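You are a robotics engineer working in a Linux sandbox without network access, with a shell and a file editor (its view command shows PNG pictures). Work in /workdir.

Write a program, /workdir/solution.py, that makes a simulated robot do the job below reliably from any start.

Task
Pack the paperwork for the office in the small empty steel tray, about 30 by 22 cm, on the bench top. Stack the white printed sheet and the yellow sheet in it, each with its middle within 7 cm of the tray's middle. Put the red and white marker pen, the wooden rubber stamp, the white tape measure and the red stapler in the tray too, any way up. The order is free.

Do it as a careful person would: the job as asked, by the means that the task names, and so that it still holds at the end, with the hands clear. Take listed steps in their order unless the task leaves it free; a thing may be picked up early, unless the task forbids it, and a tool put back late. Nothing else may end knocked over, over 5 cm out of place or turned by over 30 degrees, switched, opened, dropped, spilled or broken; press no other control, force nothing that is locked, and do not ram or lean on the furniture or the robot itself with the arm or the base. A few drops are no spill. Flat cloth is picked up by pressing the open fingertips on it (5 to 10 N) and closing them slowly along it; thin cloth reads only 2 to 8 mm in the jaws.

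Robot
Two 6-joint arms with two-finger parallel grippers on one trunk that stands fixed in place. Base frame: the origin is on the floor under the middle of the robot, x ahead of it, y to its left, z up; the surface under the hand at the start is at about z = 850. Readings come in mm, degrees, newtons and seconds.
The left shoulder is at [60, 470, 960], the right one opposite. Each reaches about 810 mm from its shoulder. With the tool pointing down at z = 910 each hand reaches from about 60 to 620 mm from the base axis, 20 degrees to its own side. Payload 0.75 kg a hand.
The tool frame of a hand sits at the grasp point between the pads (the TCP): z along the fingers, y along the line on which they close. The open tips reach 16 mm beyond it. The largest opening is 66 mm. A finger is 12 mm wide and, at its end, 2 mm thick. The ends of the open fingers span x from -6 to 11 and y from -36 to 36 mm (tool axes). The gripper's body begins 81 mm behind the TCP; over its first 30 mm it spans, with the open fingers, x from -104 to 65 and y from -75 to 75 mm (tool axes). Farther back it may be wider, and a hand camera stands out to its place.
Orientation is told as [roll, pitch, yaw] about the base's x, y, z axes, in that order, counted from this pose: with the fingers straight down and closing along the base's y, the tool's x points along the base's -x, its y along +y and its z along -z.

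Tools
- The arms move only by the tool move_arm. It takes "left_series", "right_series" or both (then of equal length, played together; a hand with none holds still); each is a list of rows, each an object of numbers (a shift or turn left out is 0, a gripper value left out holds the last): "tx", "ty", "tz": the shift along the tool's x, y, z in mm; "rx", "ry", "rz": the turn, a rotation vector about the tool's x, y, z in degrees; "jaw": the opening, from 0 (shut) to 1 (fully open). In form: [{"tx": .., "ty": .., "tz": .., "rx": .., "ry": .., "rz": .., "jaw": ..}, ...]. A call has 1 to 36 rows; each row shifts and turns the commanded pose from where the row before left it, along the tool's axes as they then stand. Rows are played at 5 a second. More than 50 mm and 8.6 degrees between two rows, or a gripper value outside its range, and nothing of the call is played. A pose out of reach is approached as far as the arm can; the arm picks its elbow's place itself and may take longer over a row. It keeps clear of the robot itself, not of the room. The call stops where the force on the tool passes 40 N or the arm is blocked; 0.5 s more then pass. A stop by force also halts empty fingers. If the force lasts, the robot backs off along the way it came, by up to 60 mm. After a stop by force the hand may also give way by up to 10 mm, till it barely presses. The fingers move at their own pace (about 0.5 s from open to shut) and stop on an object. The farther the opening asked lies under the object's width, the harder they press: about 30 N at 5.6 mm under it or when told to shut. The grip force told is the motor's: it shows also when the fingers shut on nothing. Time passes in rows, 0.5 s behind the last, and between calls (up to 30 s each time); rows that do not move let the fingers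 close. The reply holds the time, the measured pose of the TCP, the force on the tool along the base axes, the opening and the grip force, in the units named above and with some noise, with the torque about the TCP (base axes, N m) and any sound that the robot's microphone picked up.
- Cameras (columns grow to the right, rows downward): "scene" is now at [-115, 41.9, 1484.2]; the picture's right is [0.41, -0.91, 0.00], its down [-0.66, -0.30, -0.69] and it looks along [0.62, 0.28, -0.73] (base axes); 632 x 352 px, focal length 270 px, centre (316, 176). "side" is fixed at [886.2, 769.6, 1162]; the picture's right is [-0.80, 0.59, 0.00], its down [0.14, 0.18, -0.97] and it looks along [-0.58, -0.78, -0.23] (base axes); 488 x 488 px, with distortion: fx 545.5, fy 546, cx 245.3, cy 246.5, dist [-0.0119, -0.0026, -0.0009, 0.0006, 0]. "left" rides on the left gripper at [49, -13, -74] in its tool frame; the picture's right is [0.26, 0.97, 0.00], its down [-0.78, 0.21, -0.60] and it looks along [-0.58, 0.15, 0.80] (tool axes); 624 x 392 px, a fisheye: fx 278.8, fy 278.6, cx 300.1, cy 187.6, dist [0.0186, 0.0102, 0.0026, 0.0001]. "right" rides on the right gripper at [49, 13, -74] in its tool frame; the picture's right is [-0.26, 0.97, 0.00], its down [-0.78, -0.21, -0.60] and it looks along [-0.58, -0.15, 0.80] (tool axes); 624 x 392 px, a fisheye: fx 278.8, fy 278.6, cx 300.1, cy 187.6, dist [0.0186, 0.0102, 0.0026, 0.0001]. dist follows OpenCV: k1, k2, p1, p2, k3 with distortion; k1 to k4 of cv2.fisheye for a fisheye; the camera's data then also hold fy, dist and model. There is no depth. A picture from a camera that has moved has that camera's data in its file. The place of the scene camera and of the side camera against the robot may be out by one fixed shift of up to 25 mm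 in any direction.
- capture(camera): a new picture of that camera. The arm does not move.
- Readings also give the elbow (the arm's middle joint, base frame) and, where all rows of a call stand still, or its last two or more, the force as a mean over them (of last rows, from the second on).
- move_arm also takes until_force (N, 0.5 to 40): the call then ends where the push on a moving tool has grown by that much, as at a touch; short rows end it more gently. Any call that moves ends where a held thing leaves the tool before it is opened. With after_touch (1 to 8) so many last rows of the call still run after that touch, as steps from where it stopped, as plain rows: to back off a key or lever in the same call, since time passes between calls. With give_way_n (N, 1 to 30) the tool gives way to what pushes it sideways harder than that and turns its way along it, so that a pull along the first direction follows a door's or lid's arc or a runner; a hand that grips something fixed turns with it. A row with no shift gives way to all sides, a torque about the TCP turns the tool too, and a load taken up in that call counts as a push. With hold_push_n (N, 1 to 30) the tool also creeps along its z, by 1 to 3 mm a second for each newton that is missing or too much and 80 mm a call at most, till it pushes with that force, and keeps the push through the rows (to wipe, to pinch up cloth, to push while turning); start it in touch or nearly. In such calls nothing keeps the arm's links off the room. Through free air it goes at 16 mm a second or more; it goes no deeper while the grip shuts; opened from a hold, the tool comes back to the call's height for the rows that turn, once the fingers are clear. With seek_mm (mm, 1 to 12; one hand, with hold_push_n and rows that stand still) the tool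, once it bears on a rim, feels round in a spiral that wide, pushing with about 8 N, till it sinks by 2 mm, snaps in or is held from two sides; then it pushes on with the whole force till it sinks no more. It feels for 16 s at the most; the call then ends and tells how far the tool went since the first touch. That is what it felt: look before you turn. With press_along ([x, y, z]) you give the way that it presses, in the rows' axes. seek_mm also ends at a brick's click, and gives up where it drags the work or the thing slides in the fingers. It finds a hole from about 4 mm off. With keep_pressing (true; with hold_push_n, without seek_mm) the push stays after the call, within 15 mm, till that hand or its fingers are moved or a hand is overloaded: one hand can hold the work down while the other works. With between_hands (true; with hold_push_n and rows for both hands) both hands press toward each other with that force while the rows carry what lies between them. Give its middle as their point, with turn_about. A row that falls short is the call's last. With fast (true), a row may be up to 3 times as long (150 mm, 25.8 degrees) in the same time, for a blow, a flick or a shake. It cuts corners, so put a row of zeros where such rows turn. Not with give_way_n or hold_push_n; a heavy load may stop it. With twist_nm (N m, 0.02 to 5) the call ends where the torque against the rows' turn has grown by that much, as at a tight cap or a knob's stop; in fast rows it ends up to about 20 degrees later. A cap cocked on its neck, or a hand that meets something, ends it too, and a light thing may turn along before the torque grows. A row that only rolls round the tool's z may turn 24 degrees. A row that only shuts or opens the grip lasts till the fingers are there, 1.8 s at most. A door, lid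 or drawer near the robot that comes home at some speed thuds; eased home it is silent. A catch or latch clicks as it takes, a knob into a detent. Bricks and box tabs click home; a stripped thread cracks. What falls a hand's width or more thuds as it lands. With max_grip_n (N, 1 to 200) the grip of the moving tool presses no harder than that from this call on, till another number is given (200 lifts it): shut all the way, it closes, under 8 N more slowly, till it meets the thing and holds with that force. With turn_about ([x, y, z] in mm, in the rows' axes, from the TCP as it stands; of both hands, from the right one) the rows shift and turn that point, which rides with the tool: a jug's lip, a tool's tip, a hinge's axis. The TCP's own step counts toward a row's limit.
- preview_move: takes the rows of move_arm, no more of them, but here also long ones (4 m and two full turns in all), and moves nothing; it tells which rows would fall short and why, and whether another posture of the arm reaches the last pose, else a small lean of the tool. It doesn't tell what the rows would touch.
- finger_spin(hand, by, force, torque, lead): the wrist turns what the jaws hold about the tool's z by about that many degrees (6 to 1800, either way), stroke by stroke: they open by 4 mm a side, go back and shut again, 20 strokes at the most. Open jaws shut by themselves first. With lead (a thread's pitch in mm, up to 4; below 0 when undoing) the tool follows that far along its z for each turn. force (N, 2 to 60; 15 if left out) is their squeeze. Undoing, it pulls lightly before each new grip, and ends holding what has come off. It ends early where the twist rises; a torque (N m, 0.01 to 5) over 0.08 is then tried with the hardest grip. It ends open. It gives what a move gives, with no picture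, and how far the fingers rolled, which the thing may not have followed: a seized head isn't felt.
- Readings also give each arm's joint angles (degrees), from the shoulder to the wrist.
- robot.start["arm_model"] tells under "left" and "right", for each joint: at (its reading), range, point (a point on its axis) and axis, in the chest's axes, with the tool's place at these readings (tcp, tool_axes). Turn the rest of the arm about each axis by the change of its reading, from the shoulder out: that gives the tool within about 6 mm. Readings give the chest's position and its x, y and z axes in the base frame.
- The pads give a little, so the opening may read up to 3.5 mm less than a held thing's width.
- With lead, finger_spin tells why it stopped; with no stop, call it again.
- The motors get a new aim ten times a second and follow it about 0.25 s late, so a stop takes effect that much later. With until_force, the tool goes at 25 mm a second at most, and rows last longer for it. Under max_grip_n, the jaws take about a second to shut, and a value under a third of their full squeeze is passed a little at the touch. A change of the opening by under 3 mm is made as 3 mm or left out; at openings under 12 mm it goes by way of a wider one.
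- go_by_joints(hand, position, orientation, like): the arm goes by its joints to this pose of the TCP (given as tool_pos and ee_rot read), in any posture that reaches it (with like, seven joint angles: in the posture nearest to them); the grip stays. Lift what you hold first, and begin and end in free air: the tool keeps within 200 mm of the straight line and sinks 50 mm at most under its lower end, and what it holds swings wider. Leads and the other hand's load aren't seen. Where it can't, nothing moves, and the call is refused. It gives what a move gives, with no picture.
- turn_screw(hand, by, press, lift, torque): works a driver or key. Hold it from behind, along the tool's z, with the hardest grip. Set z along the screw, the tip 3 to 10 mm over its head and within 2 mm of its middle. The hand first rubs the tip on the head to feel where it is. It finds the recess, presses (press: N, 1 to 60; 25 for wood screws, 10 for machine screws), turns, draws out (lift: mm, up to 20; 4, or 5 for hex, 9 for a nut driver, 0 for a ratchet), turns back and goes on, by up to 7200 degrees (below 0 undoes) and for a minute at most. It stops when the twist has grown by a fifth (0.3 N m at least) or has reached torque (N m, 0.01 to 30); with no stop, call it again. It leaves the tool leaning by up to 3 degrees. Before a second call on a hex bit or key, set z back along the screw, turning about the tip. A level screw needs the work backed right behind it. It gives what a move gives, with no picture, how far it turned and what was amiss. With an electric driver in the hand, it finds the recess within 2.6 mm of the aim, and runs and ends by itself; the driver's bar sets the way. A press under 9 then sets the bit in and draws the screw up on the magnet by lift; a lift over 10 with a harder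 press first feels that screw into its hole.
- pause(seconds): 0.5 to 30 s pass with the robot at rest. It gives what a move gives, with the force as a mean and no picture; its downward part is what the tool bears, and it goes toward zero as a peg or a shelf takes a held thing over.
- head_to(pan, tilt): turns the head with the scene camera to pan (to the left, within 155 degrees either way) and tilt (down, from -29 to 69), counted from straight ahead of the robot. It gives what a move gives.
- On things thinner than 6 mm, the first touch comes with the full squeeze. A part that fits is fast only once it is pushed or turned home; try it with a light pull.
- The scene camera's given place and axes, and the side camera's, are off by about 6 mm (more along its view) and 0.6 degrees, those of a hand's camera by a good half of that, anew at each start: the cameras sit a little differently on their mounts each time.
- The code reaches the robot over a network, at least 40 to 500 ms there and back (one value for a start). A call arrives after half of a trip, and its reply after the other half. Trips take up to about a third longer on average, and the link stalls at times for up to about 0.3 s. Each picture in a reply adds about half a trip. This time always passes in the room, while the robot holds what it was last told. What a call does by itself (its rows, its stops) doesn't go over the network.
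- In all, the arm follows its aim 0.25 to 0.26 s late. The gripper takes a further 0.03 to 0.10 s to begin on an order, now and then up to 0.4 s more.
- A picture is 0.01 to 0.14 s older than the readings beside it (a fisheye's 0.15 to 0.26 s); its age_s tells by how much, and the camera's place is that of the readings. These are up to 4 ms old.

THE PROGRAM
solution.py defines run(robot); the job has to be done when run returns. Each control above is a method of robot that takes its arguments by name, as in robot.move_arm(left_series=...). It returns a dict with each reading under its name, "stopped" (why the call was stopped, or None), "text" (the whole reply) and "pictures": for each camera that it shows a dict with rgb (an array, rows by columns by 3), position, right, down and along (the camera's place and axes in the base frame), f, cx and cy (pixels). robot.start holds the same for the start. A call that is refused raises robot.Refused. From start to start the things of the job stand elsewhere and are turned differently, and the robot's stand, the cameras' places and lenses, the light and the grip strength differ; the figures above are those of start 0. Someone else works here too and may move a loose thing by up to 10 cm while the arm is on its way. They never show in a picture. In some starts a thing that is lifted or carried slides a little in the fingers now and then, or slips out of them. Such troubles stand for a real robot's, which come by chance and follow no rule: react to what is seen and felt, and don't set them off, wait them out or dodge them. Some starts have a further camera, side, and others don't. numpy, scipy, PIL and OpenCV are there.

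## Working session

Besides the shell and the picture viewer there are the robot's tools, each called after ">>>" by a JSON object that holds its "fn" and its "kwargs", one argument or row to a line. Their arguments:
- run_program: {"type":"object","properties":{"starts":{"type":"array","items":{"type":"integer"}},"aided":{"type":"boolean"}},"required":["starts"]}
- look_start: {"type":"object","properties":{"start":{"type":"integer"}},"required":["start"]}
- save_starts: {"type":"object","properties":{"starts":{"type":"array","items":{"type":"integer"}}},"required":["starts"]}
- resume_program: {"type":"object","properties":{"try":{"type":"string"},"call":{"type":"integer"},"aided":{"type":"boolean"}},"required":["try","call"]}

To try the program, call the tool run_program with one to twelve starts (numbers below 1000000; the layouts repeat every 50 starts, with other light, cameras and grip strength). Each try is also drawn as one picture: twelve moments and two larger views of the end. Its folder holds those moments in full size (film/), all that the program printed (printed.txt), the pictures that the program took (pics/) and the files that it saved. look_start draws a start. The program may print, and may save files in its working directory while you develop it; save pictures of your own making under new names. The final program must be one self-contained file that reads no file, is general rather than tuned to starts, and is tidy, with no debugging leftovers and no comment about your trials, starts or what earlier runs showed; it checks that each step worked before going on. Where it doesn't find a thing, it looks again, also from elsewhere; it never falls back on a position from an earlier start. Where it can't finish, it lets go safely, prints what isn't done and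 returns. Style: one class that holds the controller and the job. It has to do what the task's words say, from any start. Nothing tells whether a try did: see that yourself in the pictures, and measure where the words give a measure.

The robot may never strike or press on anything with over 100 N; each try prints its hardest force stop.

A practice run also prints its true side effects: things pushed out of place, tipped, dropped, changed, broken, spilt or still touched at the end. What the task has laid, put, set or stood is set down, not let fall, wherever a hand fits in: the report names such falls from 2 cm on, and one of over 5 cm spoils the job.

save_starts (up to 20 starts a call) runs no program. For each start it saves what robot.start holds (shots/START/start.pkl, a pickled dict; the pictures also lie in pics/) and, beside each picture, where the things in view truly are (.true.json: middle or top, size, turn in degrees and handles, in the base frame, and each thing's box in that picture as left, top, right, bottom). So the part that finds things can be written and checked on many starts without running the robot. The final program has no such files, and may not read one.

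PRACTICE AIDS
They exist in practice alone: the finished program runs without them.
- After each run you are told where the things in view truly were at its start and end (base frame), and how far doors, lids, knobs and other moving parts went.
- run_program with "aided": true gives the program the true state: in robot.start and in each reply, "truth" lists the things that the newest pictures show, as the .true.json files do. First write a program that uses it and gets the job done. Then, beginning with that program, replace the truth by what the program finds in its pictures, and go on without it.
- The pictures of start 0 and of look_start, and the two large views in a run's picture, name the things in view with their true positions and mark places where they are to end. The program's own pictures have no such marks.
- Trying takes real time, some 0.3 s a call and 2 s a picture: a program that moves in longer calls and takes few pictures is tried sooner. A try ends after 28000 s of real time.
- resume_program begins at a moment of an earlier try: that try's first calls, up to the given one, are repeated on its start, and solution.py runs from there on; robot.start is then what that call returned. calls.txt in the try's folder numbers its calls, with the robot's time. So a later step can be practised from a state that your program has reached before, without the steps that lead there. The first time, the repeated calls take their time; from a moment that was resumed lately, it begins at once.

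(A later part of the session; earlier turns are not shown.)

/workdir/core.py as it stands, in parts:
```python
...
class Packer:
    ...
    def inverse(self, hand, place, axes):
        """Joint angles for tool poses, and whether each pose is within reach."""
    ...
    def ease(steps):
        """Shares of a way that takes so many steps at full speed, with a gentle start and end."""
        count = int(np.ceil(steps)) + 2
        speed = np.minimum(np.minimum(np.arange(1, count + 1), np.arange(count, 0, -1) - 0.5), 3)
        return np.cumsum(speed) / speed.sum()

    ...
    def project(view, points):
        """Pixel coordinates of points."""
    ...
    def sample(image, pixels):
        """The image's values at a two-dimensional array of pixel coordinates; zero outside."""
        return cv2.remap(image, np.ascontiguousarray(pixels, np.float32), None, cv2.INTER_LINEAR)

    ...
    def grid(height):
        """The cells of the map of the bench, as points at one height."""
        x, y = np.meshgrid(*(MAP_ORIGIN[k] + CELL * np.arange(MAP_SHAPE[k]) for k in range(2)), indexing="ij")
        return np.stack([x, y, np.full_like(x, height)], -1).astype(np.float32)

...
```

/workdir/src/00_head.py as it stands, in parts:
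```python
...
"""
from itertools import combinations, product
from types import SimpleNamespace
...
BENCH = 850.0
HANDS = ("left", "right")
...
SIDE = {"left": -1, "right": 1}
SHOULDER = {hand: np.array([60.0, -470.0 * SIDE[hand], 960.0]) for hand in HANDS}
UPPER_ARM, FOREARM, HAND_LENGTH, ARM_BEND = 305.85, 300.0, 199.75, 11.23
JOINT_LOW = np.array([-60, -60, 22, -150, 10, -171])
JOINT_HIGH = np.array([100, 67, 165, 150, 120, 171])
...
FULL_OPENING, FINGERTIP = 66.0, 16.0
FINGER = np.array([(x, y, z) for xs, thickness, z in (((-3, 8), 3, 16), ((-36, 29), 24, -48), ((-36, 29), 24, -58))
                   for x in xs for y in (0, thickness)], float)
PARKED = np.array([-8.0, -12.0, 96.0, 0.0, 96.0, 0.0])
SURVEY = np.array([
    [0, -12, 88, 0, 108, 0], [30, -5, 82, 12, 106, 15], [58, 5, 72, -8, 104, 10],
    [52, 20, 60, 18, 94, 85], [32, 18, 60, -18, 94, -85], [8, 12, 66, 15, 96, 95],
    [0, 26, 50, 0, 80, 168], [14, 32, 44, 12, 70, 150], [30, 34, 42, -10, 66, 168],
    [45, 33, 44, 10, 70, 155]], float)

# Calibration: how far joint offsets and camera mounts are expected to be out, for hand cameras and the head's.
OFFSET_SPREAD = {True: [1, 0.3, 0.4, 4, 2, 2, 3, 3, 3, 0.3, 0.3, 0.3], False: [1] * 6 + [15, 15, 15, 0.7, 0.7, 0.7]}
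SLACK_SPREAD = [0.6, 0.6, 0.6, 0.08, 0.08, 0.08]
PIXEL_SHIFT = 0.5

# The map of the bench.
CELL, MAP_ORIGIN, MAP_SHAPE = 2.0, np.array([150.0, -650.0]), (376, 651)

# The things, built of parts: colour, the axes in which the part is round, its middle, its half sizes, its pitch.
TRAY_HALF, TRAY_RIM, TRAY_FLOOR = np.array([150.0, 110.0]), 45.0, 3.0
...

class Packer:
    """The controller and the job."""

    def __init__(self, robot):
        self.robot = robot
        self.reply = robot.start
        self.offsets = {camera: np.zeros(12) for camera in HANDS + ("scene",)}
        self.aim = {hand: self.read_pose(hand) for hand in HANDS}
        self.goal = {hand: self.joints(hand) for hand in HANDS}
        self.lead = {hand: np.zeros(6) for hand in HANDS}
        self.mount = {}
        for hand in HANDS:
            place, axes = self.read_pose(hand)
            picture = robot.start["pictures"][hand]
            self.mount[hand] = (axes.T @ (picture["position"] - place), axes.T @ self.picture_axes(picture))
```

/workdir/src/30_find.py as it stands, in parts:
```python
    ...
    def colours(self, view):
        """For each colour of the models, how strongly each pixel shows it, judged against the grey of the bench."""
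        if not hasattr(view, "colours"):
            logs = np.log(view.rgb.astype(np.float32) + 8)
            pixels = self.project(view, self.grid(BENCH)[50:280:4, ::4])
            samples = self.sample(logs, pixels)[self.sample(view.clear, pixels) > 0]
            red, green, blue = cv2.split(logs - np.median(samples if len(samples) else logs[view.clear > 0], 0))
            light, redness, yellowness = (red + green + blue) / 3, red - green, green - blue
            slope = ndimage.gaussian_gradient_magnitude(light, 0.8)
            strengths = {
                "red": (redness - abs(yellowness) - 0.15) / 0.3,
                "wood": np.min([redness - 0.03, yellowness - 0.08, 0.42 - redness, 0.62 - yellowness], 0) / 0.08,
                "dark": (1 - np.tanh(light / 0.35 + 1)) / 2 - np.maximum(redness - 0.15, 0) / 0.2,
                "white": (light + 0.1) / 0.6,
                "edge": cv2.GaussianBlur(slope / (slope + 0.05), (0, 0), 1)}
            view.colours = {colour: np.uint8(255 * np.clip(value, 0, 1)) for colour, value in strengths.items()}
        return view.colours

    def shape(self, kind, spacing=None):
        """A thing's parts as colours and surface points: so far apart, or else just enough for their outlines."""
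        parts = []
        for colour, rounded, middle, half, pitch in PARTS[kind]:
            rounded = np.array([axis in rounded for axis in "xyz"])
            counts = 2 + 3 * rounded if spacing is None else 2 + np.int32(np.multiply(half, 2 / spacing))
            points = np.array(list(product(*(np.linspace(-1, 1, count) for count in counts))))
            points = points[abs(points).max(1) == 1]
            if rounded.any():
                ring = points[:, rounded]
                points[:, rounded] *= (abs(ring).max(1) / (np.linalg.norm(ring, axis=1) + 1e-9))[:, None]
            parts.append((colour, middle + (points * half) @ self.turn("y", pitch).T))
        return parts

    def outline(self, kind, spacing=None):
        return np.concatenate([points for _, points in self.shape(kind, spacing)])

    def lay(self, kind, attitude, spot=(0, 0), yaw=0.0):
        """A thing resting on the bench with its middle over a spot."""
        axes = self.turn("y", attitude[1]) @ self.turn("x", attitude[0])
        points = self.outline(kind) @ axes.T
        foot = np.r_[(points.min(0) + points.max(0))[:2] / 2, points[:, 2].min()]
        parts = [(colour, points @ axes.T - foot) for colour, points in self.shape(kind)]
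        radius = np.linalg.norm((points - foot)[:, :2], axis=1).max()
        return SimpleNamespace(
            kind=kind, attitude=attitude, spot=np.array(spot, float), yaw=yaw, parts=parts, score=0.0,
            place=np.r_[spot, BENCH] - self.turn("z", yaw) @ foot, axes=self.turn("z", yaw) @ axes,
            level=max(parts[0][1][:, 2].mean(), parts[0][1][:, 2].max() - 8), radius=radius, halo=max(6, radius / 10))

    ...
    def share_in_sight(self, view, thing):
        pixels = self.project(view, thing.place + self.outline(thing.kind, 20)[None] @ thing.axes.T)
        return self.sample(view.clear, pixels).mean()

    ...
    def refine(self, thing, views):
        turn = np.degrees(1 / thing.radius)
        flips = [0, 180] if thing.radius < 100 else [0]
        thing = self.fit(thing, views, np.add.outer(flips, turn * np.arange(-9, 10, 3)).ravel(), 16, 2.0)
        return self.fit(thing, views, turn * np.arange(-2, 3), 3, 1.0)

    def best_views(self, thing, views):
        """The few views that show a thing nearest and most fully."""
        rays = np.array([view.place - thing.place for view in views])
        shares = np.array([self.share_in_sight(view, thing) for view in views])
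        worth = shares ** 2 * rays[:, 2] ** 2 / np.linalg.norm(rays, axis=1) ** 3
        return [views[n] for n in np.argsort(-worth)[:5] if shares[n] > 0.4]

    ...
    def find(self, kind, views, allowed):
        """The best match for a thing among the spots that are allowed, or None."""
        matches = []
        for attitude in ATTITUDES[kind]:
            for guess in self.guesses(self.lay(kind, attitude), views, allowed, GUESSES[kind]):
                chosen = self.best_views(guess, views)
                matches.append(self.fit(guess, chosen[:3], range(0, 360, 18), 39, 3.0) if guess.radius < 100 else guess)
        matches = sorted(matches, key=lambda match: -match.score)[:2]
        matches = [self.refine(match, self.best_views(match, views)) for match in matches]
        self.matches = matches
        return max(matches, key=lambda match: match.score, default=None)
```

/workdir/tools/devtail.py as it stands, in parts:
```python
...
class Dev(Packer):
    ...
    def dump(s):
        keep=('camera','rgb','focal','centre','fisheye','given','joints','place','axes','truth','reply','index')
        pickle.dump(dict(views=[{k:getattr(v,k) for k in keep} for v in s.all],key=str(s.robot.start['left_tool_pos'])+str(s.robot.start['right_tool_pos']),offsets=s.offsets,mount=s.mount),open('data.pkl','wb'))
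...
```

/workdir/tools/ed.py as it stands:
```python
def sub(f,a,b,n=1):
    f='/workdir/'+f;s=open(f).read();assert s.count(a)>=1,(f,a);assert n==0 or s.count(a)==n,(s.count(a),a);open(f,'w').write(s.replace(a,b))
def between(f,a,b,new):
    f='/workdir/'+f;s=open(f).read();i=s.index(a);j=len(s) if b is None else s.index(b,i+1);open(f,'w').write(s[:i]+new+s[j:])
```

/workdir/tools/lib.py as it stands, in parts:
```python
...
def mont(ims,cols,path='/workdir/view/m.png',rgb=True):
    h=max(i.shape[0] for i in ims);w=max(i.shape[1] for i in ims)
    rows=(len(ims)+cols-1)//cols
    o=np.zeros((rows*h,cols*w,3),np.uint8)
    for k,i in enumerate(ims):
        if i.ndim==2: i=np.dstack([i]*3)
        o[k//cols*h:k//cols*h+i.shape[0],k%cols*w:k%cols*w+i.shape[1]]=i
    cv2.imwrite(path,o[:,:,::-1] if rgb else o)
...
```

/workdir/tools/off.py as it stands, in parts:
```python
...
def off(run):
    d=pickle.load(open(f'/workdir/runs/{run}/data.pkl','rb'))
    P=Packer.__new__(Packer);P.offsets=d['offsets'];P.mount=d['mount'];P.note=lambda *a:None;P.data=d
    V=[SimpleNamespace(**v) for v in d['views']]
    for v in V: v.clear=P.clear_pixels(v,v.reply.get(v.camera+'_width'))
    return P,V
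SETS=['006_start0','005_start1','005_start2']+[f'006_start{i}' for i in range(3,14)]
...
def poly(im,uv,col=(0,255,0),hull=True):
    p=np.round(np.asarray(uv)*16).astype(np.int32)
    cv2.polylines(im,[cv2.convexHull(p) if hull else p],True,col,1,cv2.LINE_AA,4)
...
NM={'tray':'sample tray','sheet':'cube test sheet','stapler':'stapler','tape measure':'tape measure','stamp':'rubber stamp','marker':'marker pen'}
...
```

View /workdir/view/m.png

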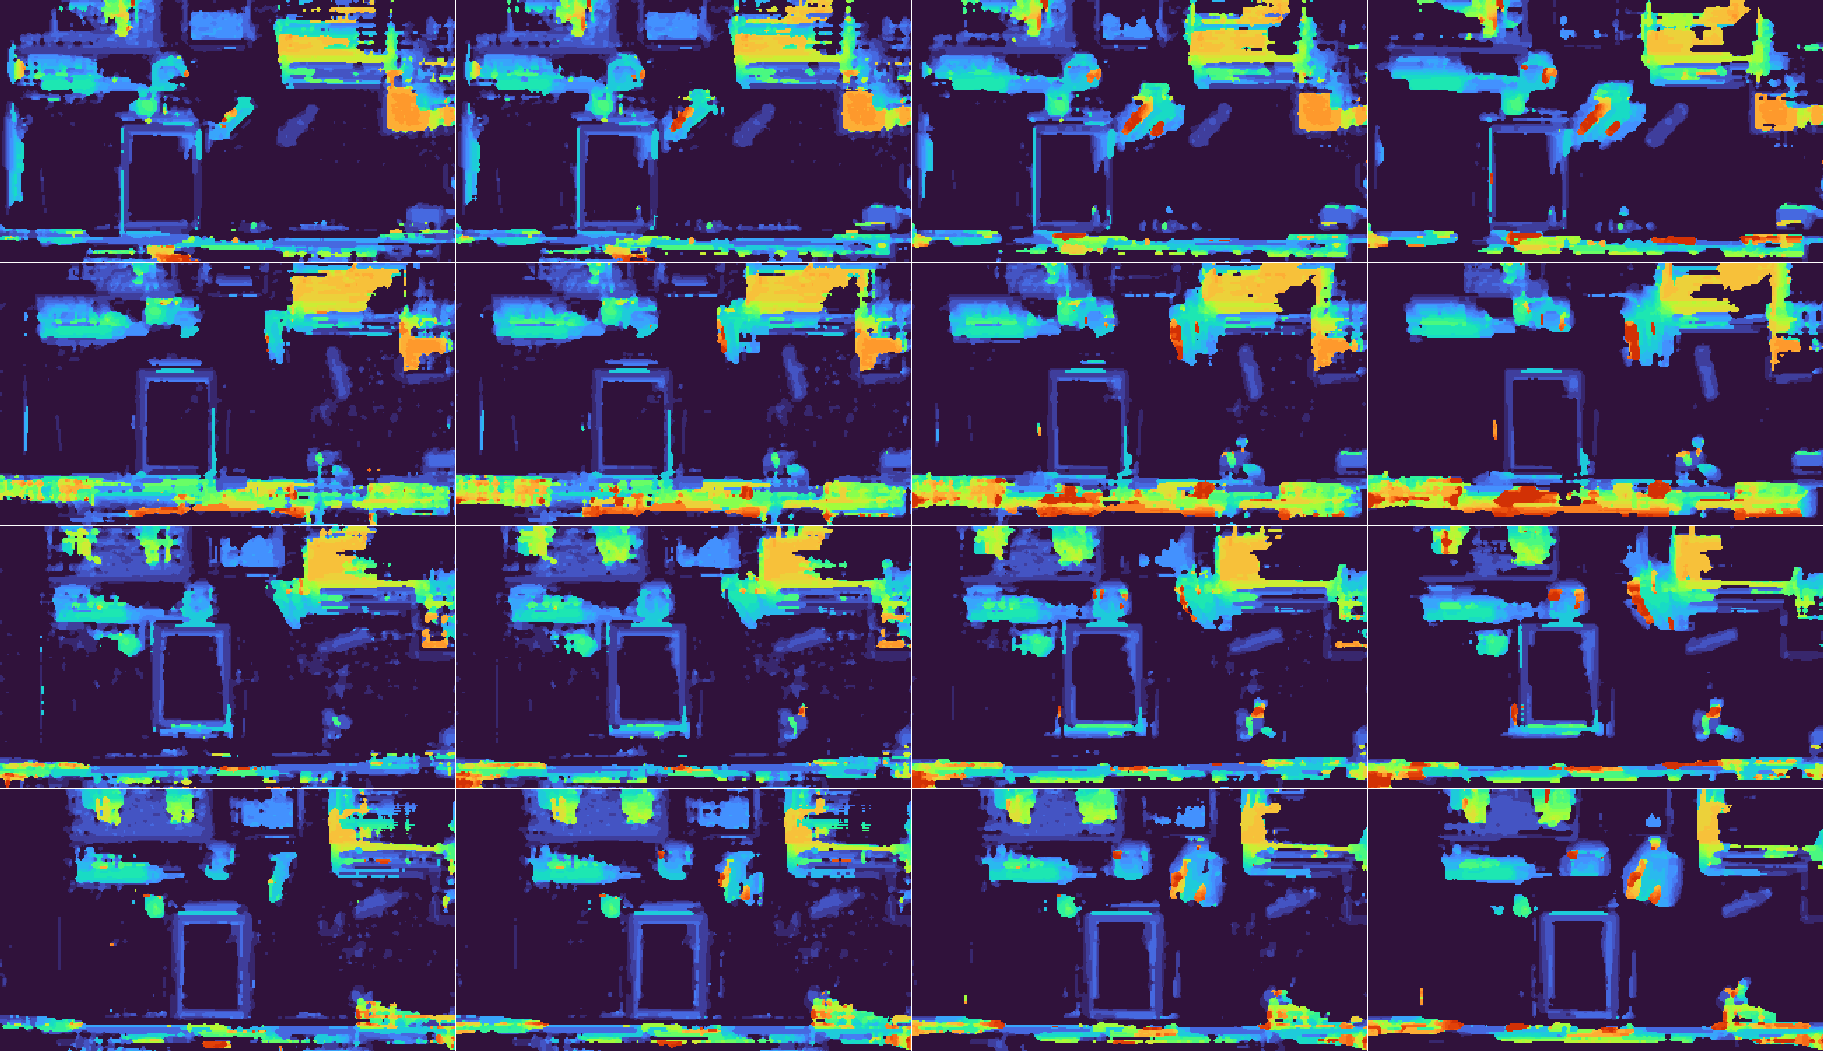

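```bash
cd /workdir && python3 - <<'E'
import sys; sys.path.insert(0,'tools')
from ed import *
f='src/00_head.py'
sub(f,'from itertools','from functools import lru_cache\nfrom itertools')
between(f,'SURVEY = ','# Calibration','''SURVEY = np.array([
    [0, -12, 88, 0, 108, 0], [20, 0, 100, -20, 58, 30], [58, 5, 72, -8, 104, 10], [50, 10, 84, 22, 66, -110],
    [32, 18, 60, -18, 94, -85], [28, 32, 50, 15, 112, -10], [52, 20, 60, 18, 94, 85], [8, 12, 66, 15, 96, 95],
    [-8, 26, 50, 0, 76, 168], [2, 38, 42, -8, 50, 165], [12, 26, 50, 12, 76, 150], [22, 38, 42, 8, 50, 160],
    [32, 26, 50, -10, 72, 168], [44, 36, 44, 10, 56, 155]], float)
# The rest of the hand, as balls in the tool's axes: rail, camera, bracket and wrist.
BODY = np.array([(x, y, -84, 13) for x in (-14, 14) for y in range(-66, 67, 22)]
                + [(x, y, -74, 11) for x in (40, 56) for y in (-13, 13)]
                + [(x, y, z, 15) for x, z in ((-92, -103), (-68, -113), (-92, -122)) for y in (-24, 0, 24)]
                + [(0, 0, z, 40) for z in (-130, -165, -200)], float)
PAD = np.array([2.5, 0.0, 5.0])
TRAVEL_HEIGHT = BENCH + 150

''')
sub(f,'''CELL, MAP_ORIGIN, MAP_SHAPE = 2.0, np.array([150.0, -650.0]), (376, 651)
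''','''CELL, MAP_ORIGIN, MAP_SHAPE = 2.0, np.array([150.0, -650.0]), (376, 651)
LAYER, LAYERS = 5.0, 30
''')
sub(f,'''

class Packer:''','''# Where a thing can be gripped: point, the axis along which the fingers close (None for any), width, penalty.
GRIPS = {
    "sheet": [((x, y, 0), 0, 6, (x / 16) ** 2 + (y / 14) ** 2) for x in (0, -15, 15, -30, 30) for y in (0, -15, 15)],
    "marker": [((x, 0, 9), 1, 17, abs(x) / 12) for x in (0, -15, 15, -35, 35)],
    "stamp": [((0, 0, 60), None, 31, 0)],
    "stapler": [((x, 0, 41 - x / 8), 1, 33, ((x - 5) / 22) ** 2) for x in (5, -15, 25, -40, 50)]
    + [((25, 0, 26), 2, 52, 0)],
    "tape measure": [((0, 0, 42), 1, 34, 0), ((0, 0, 53), 1, 34, 1), ((-16, 0, 48), 1, 34, 2), ((16, 0, 48), 1, 34, 2)]}


class Packer:''')
f='src/30_find.py'
sub(f,'    def shape(self','    @lru_cache(maxsize=None)\n    def shape(self')
sub(f,'''            view.colours = {''','''            view.light = cv2.GaussianBlur(light, (0, 0), 0.7)
            view.colours = {''')
sub(f,'        self.matches = matches\n','')
sub(f,'''    def lay(self''','''    def surface(self, thing, spacing=None):
        return thing.place + self.outline(thing.kind, spacing) @ thing.axes.T

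    def lay(self''')
sub(f,'thing.place + self.outline(thing.kind, 20)[None] @ thing.axes.T','self.surface(thing, 20)[None]')
E
cat > src/40_map.py <<'E'
    # ------------------------------------------------------------------ obstacles

    def background_pixels(self, view):
        """The clear pixels of a view that show neither a thing of the job nor the gap in front of the bench."""
        clear = view.clear.copy()
        solids = [self.surface(thing, 20) for thing in self.things.values()]
        solids = [np.r_[points, points * (1, 1, 0) + (0, 0, BENCH)] for points in solids]
        solids += [np.array(list(product((x, x + 100), (y, y + 100), [BENCH])))
                   for x in self.front - np.array([110, 210, 310]) for y in range(-900, 900, 100)]
        for points in solids:
            if ((points - view.place) @ view.axes[:, 2]).min() > 0:
                cv2.fillConvexPoly(clear, cv2.convexHull(np.int32(self.project(view, points))), 0)
        return clear

    def disagreement(self, views, masks, height):
        """For each cell of the map, how unlike the views are in texture and brightness at this height."""
        points, sums = self.grid(height), np.zeros((6,) + MAP_SHAPE, np.float32)
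        for view, mask in zip(views, masks):
            pixels, rays = self.project(view, points), np.float32(view.place) - points
            light = self.sample(view.light, pixels)
            band = cv2.GaussianBlur(light, (0, 0), 0.8) - cv2.GaussianBlur(light, (0, 0), 2.2)
            band /= np.sqrt(cv2.GaussianBlur(band * band, (0, 0), 2.5) + 2e-5)
            steepness = rays[..., 2] / np.sqrt(np.einsum("ijk,ijk->ij", rays, rays))
            weight = cv2.erode(self.sample(mask, pixels), np.ones((7, 7))) * np.clip(3 * steepness - 1.2, 0, 1)
            light = np.tanh(light / 0.6)
            sums += weight, weight ** 2, weight * band, (weight * band) ** 2, weight * light, weight * light ** 2
        pairs = sums[0] ** 2 - sums[1] + 2
        likeness = (sums[2] ** 2 - sums[3]) / pairs
        spread = np.sqrt((sums[5] * sums[0] - sums[4] ** 2 + 0.12) / pairs)
        return cv2.GaussianBlur(0.6 * spread - likeness, (0, 0), 1.5)[::2, ::2], sums[0, ::2, ::2] > 1.5

    def map_ground(self, views):
        """The heights of everything else on the bench, by a plane sweep with semi-global smoothing."""
        masks = [self.background_pixels(view) for view in views]
        costs, seen = map(np.dstack, zip(*(self.disagreement(views, masks, BENCH + LAYER * k) for k in range(26))))
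        costs[..., 0] -= np.where(seen[..., 0], 0.06, 0.3)
        totals = np.zeros_like(costs)
        for quarter in range(4):
            run = np.zeros_like(np.rot90(costs, quarter)[0])
            for cost, total in zip(np.rot90(costs, quarter), np.rot90(totals, quarter)):
                run = cost + np.minimum(np.minimum(run, ndimage.minimum_filter1d(run, 3) + 0.15), 1)
                run -= run.min(1, keepdims=True)
                total += run
        heights = ndimage.grey_opening(LAYER * totals.argmin(2), 3)
        heights = heights.repeat(2, 0).repeat(2, 1)[:MAP_SHAPE[0], :MAP_SHAPE[1]]
        return np.where(heights > 2 * LAYER, heights, 0)

    @staticmethod
    def cells(points):
        return tuple(np.clip(np.int32((points[..., k] - MAP_ORIGIN[k]) / CELL + 0.5), 0, MAP_SHAPE[k] - 1) for k in (0, 1))

    def distances(self, without=None):
        """Distance to the nearest obstacle, in layers over the map; negative inside."""
        heights = self.ground.copy()
        for name, thing in self.things.items():
            if name != without and thing.kind != "sheet":
                points = self.surface(thing, 1.3)
                np.maximum.at(heights, self.cells(points), points[:, 2] - BENCH)
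        field = np.full((LAYERS,) + MAP_SHAPE, 60, np.float32)
        for k in range(LAYERS):
            solid = np.uint8(heights > LAYER * max(k - 0.5, 0))
            outside, inside = (cv2.distanceTransform(mask, cv2.DIST_L2, 5) for mask in (1 - solid, solid))
            field[k] = np.minimum(field[k], CELL * np.minimum(outside, 30) - np.minimum(CELL * inside, solid * (heights - LAYER * k)))
            for above in range(1, min(LAYERS - k, 12)):
                field[k + above] = np.minimum(field[k + above], np.hypot(CELL * np.minimum(outside, 30), LAYER * above))
        return field

    @staticmethod
    def hand_balls(opening):
        """The hand as balls (x, y, z, radius) in the tool's axes."""
        edges = np.r_[np.linspace(FINGER[:4], FINGER[4:8], 10).reshape(-1, 3), FINGER[8:]] + (0, opening / 2, 0)
        return np.r_[np.insert(np.r_[edges, edges * (1, -1, 1)], 3, 0, axis=1), BODY]

    def clearance(self, field, places, axes, balls):
        """For each tool pose, the least gap between the balls and an obstacle, or the hand's body and the bench."""
        points = np.float32(places)[:, None] + np.float32(balls[:, :3]) @ np.float32(np.swapaxes(axes, 1, 2))
        heights = points[..., 2] - BENCH
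        gaps = field[(np.clip(np.int32(heights / LAYER + 0.5), 0, LAYERS - 1),) + self.cells(points)]
        gaps = gaps + np.maximum(heights - LAYER * LAYERS, 0)
        return (np.where(balls[:, 3] > 0, np.minimum(gaps, heights), gaps) - balls[:, 3]).min(1)

E
cat > src/50_plan.py <<'E'
    # ------------------------------------------------------------------ planning

    def tray_margin(self, points):
        """How far points lie inside the tray's walls; negative outside."""
        tray = self.things["tray"]
        return (TRAY_HALF - abs((points[..., :2] - tray.spot) @ tray.axes[:2, :2])).min(-1)

    @staticmethod
    def way_out(axes):
        """The step per mm of height along which the tool comes and goes: nearly upward, in the plane of the pads."""
        way = (0, 0, 1) - axes[..., 2:, 1] * axes[..., 1] - 0.6 * axes[..., 2]
        return way / way[..., 2:]

    def strain(self, hand, places, axes):
        """A penalty for poses near the arm's limits; infinite where the pose or the way out of it is out of reach."""
        joints, reached = self.inverse(hand, np.stack([places, places + 60 * self.way_out(axes)]), axes)
        read = joints - self.offsets[hand][:6]
        spare = np.minimum(read - JOINT_LOW, JOINT_HIGH - read).min((0, -1))
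        penalty = (np.maximum(44 - joints[..., 2].min(0), 0) / 9) ** 2 + np.maximum(6 - spare, 0) / 2
        return np.where(reached.all(0), penalty, np.inf)

    def crowding(self, field, places, axes, balls, wanted):
        """A penalty for coming nearer to obstacles than wanted, at these poses or on the way out of them."""
        gap = np.min([self.clearance(field, places + rise * self.way_out(axes), axes, balls) for rise in (0, 20, 45)], 0)
        return 4 * (1 - np.clip(gap / wanted, 0, 1)) ** 2 + 3 * np.maximum(4 - gap, 0)

    def grasps(self, hand, thing, field, others):
        """The better ways for a hand to take a thing."""
        flexible = thing.kind in ("stapler", "tape measure")
        leans = np.array(list(product(range(-60, 61, 5), range(-40, 41, 8) if flexible else [0],
                                      (0, -10, 10, -20, 20) if flexible else [0])))
        turns = self.turn("z", leans[:, 2]) @ self.turn("x", leans[:, 1]) @ self.turn("y", 180 + leans[:, 0])
        awkward = (leans[:, 0] / (20 if thing.kind == "sheet" else 30)) ** 2 + abs(leans[:, 1]) / 5 + abs(leans[:, 2]) / 7
        floor = BENCH + TRAY_FLOOR * (self.tray_margin(thing.spot) > 0) + (1 if thing.kind == "sheet" else 3)
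        options = []
        for point, closing, width, penalty in GRIPS[thing.kind]:
            if closing is None:
                headings = np.arange(0, 360, 15)
            elif abs(thing.axes[2, closing]) < 0.3:
                headings = np.degrees(np.arctan2(*thing.axes[1::-1, closing])) + np.array([90, -90])
            else:
                continue
            axes = (self.turn("z", headings)[:, None] @ turns).reshape(-1, 3, 3)
            places = thing.place + thing.axes @ point - axes @ PAD
            opening = min(width + 30, FULL_OPENING)
            balls = self.hand_balls(opening)
            places[:, 2] = np.maximum(places[:, 2], floor - (axes[:, 2] @ balls[balls[:, 3] == 0, :3].T).min(1))
            costs = penalty + np.tile(awkward, len(headings)) + self.strain(hand, places, axes)
            keep = np.flatnonzero(np.isfinite(costs))
            costs[keep] += (self.crowding(field, places[keep], axes[keep], balls, 9)
                            + self.crowding(others, places[keep], axes[keep], balls, 20))
            options += [SimpleNamespace(hand=hand, place=places[n], axes=axes[n], width=width, opening=opening,
                                        cost=costs[n], lean=leans[n % len(leans)]) for n in keep]
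        options.sort(key=lambda grasp: grasp.cost)
        return [grasp for pitch in set(leans[:, 0]) for grasp in [g for g in options if g.lean[0] == pitch][:3]]

    def resting_places(self, thing, in_tray):
        """Spots, turns about the vertical and penalties for setting a thing down in the tray or else beside it."""
        tray = self.things["tray"]
        if in_tray:
            step = 8 if thing.kind == "sheet" else 14
            spots = tray.spot + step * np.array(list(product(range(-9, 10), range(-6, 7)))) @ tray.axes[:2, :2].T
        else:
            spots = np.array(list(product(self.front + np.arange(10, 280, 18), tray.spot[1] - np.arange(130, 400, 18))))
        yaws = np.add.outer((0, 180), range(-12, 13, 4)).ravel() if thing.kind == "sheet" else np.arange(0, 360, 15)
        turns = np.tile(tray.yaw + yaws - thing.yaw, len(spots))
        spots = spots.repeat(len(yaws), 0)
        rim = cv2.convexHull(np.float32(self.surface(thing)[:, :2] - thing.spot))[:, 0]
        rims = spots[:, None] + rim @ self.turn("z", -turns)[:, :2, :2]
        reach = spots - SHOULDER["left"][:2]
        distance = np.linalg.norm(reach, axis=1)
        if in_tray:
            keep = self.tray_margin(rims).min(1) > 10
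            costs = (np.linalg.norm(spots - tray.spot, axis=1) / 30) ** 2 if thing.kind == "sheet" else (
                900 - np.linalg.norm(spots - SHOULDER["right"][:2], axis=1)) / 250 + self.tray_margin(spots) / 60
        else:
            keep = rims[..., 0].min(1) > self.front - 15
            across = np.sin(np.radians(thing.yaw + turns) - np.arctan2(reach[:, 1], reach[:, 0]))
            costs = 7 + np.maximum(distance - 550, 0) / 40 * (1 + 2 * across ** 2)
        return spots[keep], turns[keep], costs[keep]

    def route(self, plan, field, balls):
        """The lowest free way from the grasp to the release that keeps the thing level, as joint angles, or None."""
        ends = ((plan.place, plan.axes), (plan.end_place, plan.end_axes))
        rolls = [self.inverse(plan.hand, *end)[0] @ (1, 0, 0, 0, 0, -1) * SIDE[plan.hand] for end in ends]
        turn = plan.turn + 360 * round((rolls[1] - rolls[0] - plan.turn) / 360)
        for rise in plan.rises:
            start, end = (place + rise * self.way_out(axes) - axes[:, 2] * HAND_LENGTH for place, axes in ends)
            steps = np.linalg.norm(end - start) / 26 + abs(turn) / 8
            shares = np.r_[0, self.ease(steps)]
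            wrists = start + shares[:, None] * (end - start) - SHOULDER[plan.hand]
            wrists[:, :2] *= np.minimum(np.sqrt(598 ** 2 - wrists[:, 2:] ** 2) / np.linalg.norm(wrists[:, :2], axis=1)[:, None], 1)
            axes = self.turn("z", shares * turn) @ plan.axes
            places = SHOULDER[plan.hand] + wrists + axes[..., 2] * HAND_LENGTH
            joints, reached = self.inverse(plan.hand, places, axes)
            if reached.all() and abs(np.diff(joints, axis=0)).max() < 40 and self.clearance(field, places, axes, balls).min() > 12:
                return joints
        return None

    def plan(self, name, targets=(True, False)):
        """The best way to bring a thing into the tray, or else to where the left arm can take it over; or None."""
        thing, field, others = self.things[name], self.distances(), self.distances(without=name)
        options = [grasp for hand in HANDS for grasp in self.grasps(hand, thing, field, others)]
        resting = {in_tray: self.resting_places(thing, in_tray) for in_tray in targets}
        best, bound = None, 60
        for grasp, in_tray in product(sorted(options, key=lambda grasp: grasp.cost), targets):
            spots, turns, costs = resting[in_tray]
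            spins, foot = self.turn("z", turns), np.r_[thing.spot, BENCH]
            places = np.insert(spots, 2, BENCH + TRAY_FLOOR * in_tray, axis=1) + spins @ (grasp.place - foot)
            axes = spins @ grasp.axes
            costs = costs + grasp.cost + self.strain(grasp.hand, places, axes)
            roll = self.inverse(grasp.hand, places, axes)[0][:, 5] - self.inverse(grasp.hand, grasp.place, grasp.axes)[0][5]
            costs += abs(roll) / 150
            keep = np.flatnonzero(costs < bound)
            load = np.insert((self.surface(thing, 22) - grasp.place) @ grasp.axes, 3, 0, axis=1)
            balls = np.r_[self.hand_balls(grasp.width + 18), load]
            costs[keep] += self.crowding(others, places[keep], axes[keep], balls, 20)
            for n in keep[np.argsort(costs[keep])[:12]]:
                plan = SimpleNamespace(**vars(grasp), end_place=places[n], end_axes=axes[n], end_spot=spots[n],
                                       turn=turns[n], in_tray=in_tray, total=costs[n],
                                       rises=[155] if thing.kind == "sheet" else [30, 45, 62, 80, 100, 130])
                if costs[n] < bound:
                    plan.route = self.route(plan, others, balls)
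                    if plan.route is not None:
                        best, bound = plan, costs[n]
        return best

E
cat > /tmp/p.py <<'E'
import sys; sys.path.insert(0,'tools')
from off import *
cv2.setNumThreads(1)
for r in SETS[int(sys.argv[1])::2]:
    P,V=off(r);V=V[:21];T=V[20].truth;P.things={}
    for k,n in list(NM.items())+[('sheet2','delivery note')]:
        t=P.lay(k.strip('2'),(0,0),T[n]['centre'][:2],T[n].get('yaw',85 if k=='sheet' else 97));P.things[k]=P.refine(t,P.best_views(t,V))
    P.front=min(P.surface(P.things[k])[:,0].min() for k in('sheet','sheet2'))
    for v in V: P.colours(v)
    t0=time.time();P.ground=P.map_ground(V);print(r,time.time()-t0)
    pickle.dump((P.things,P.front,P.ground,P.offsets),open(f'/tmp/w_{r[9:]}.pkl','wb'))
E
export OMP_NUM_THREADS=1; python3 /tmp/p.py 0 > /tmp/o0 2>&1 & python3 /tmp/p.py 1 >/tmp/o1 2>&1; wait; tail -3 /tmp/o0
cat >> tools/off.py <<'E'
def mapim(P,sc=.7):
    c=cv2.applyColorMap(np.uint8(P.ground*255/160),cv2.COLORMAP_TURBO)[:,:,::-1].copy();c[0]=c[:,0]=255
    for t in P.things.values(): poly(c,((P.surface(t)[:,:2]-MAP_ORIGIN)/CELL)[:,::-1],(255,255,255))
    return cv2.resize(c[::-1,::-1],None,fx=sc,fy=sc,interpolation=cv2.INTER_AREA)
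def world(s):
    P=Packer.__new__(Packer);P.things,P.front,P.ground,P.offsets=pickle.load(open(f'/tmp/w_{s}.pkl','rb'));P.note=lambda *a:None;return P
E
python3 -c "
import sys; sys.path.insert(0,'tools')
from off import *
mont([mapim(world(s)) for s in range(14)],4)"
```

```text
006_start8 9.94659423828125
006_start10 10.150262594223022
006_start12 10.683583736419678
```

View /workdir/view/m.png

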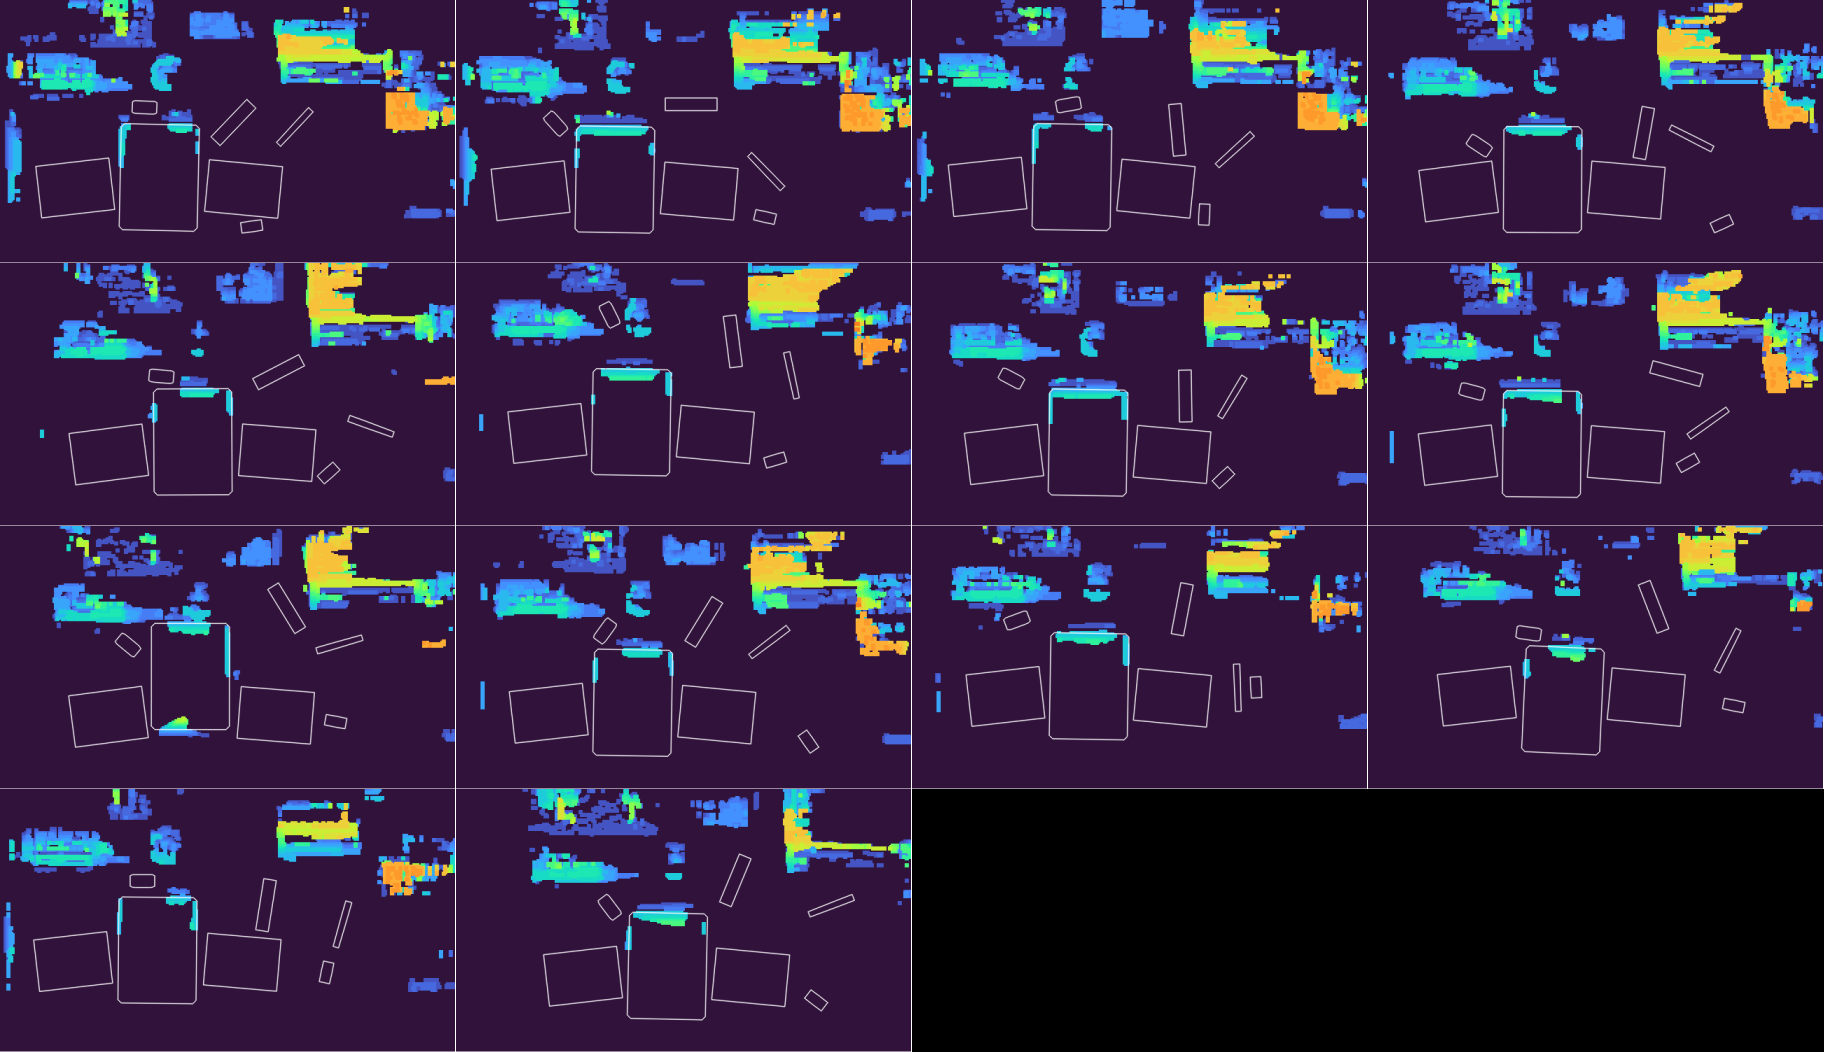

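```bash
cd /workdir && python3 - <<'E'
import sys; sys.path.insert(0,'tools')
from ed import *
f='src/40_map.py'
sub(f,'''        return np.where(heights > 2 * LAYER, heights, 0)
''','''        heights[(heights <= 2 * LAYER) | (self.tray_margin(self.grid(BENCH)) > -20)] = 0
        for thing in self.things.values():
            heights[self.cells(self.surface(thing, 1.3))] = 0
        return heights
''')
sub(f,'''        return clear

    def disag''','''        return cv2.erode(clear, np.ones((5, 5)))

    def disag''')
sub('src/00_head.py','[-8, 26, 50, 0, 76, 168], [2, 38, 42, -8, 50, 165]','[-18, 28, 48, 0, 70, 168], [-2, 38, 42, -8, 50, 165]')
sub('tools/off.py','P.note=lambda *a:None;return P\n','P.note=lambda *a:None;P.ground[P.tray_margin(P.grid(850))>-20]=0;return P\n')
E
cat > tools/dry.py <<'E'
import sys; sys.path.insert(0,'tools')
from off import *
cv2.setNumThreads(1)
for s in range(int(sys.argv[1]),14,2):
    P=world(s);o=f'{s:2d}';t0=time.time()
    for n in ('sheet','sheet2','marker','stapler','tape measure','stamp'):
        o+=f' |{n[:4]}'
        for leg in range(3):
            p=P.plan(n)
            if p is None: o+=' NONE';break
            t=P.things[n];P.things[n]=P.lay(t.kind,t.attitude,p.end_spot,t.yaw+p.turn)
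            o+=f' {p.hand[0].upper()}{",".join(str(x) for x in np.trim_zeros(p.lean,"b"))} c{p.cost:.0f}/{p.total:.0f}'
            if p.in_tray: break
    print(o,f'{time.time()-t0:.0f}s',flush=True)
    cv2.imwrite(f'/tmp/dry{s:02d}.png',mapim(P)[:,:,::-1])
E
cat > tools/par.sh <<'E'
#!/bin/bash
export OMP_NUM_THREADS=1; cd /workdir; f=$1; shift; python3 $f 0 "$@" > /tmp/o0 2>&1 & python3 $f 1 "$@" >/tmp/o1 2>&1; wait; cat /tmp/o0 /tmp/o1
E
chmod +x tools/par.sh; tools/par.sh tools/dry.py
```

```text
 0 |shee L10 c1/2 |shee L c0/0 |mark R-30 c1/4 |stap L-35 c1/3 |tape L25 c1/2 |stam L-10 c0/2 11s
 2 |shee L15 c1/1 |shee L c0/0 |mark R35 c1/4 |stap R45 c2/5 |tape L25 c3/4 |stam L40 c2/3 10s
 4 |shee R25 c2/2 |shee L c0/0 |mark R15 c0/3 |stap R5,-16 c3/5 |tape L25 c1/2 |stam R-35 c1/3 10s
 6 |shee L30 c3/4 |shee L c0/0 |mark R20 c0/3 |stap R-30 c1/4 |tape L10 c0/2 |stam R-35 c1/3 10s
 8 |shee R-40 c4/6 |shee L c0/0 |mark R20 c0/3 |stap R-30 c1/4 |tape L5 c0/1 |stam R-40 c2/4 9s
10 |shee L-40 c5/6 |shee L c0/0 |mark R25 c5/7 |stap R50 c3/5 |tape L-20 c1/2 |stam R-40 c2/4 9s
12 |shee L25 c2/2 |shee L c0/0 |mark R-35 c1/4 |stap R-50 c3/6 |tape L25,-8 c2/3 |stam R-45 c2/5 10s
 1 |shee L15 c1/1 |shee L c0/0 |mark R30 c1/3 |stap R50,0,-10 c5/7 |tape L10 c0/1 |stam R-40 c2/4 11s
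 3 |shee L25 c3/3 |shee L c0/0 |mark R25 c1/3 |stap R35 c1/4 |tape L c0/1 |stam R-35 c1/4 10s
 5 |shee L-40 c5/6 |shee L c0/0 |mark R-30 c1/3 |stap R40 c2/4 |tape L-55,-8,-20 c11/13 |stam R-40 c2/4 9s
 7 |shee L25 c3/3 |shee L c0/0 |mark R-25 c1/3 |stap R-35 c1/4 |tape L c0/1 |stam R-35 c1/4 9s
 9 |shee R-35 c3/5 |shee L c0/0 |mark R20 c0/3 |stap L-60 c6/7 |tape L-15 c0/2 |stam R-25 c1/3 9s
11 |shee R-25 c2/3 |shee L c0/0 |mark R10 c0/2 |stap R-35 c1/4 |tape L15,-8 c2/4 |stam R-20 c0/3 8s
13 |shee R-15 c1/1 |shee L c0/0 |mark R c0/2 |stap R50 c3/5 |tape L10 c0/2 |stam R-5 c0/2 9s
```

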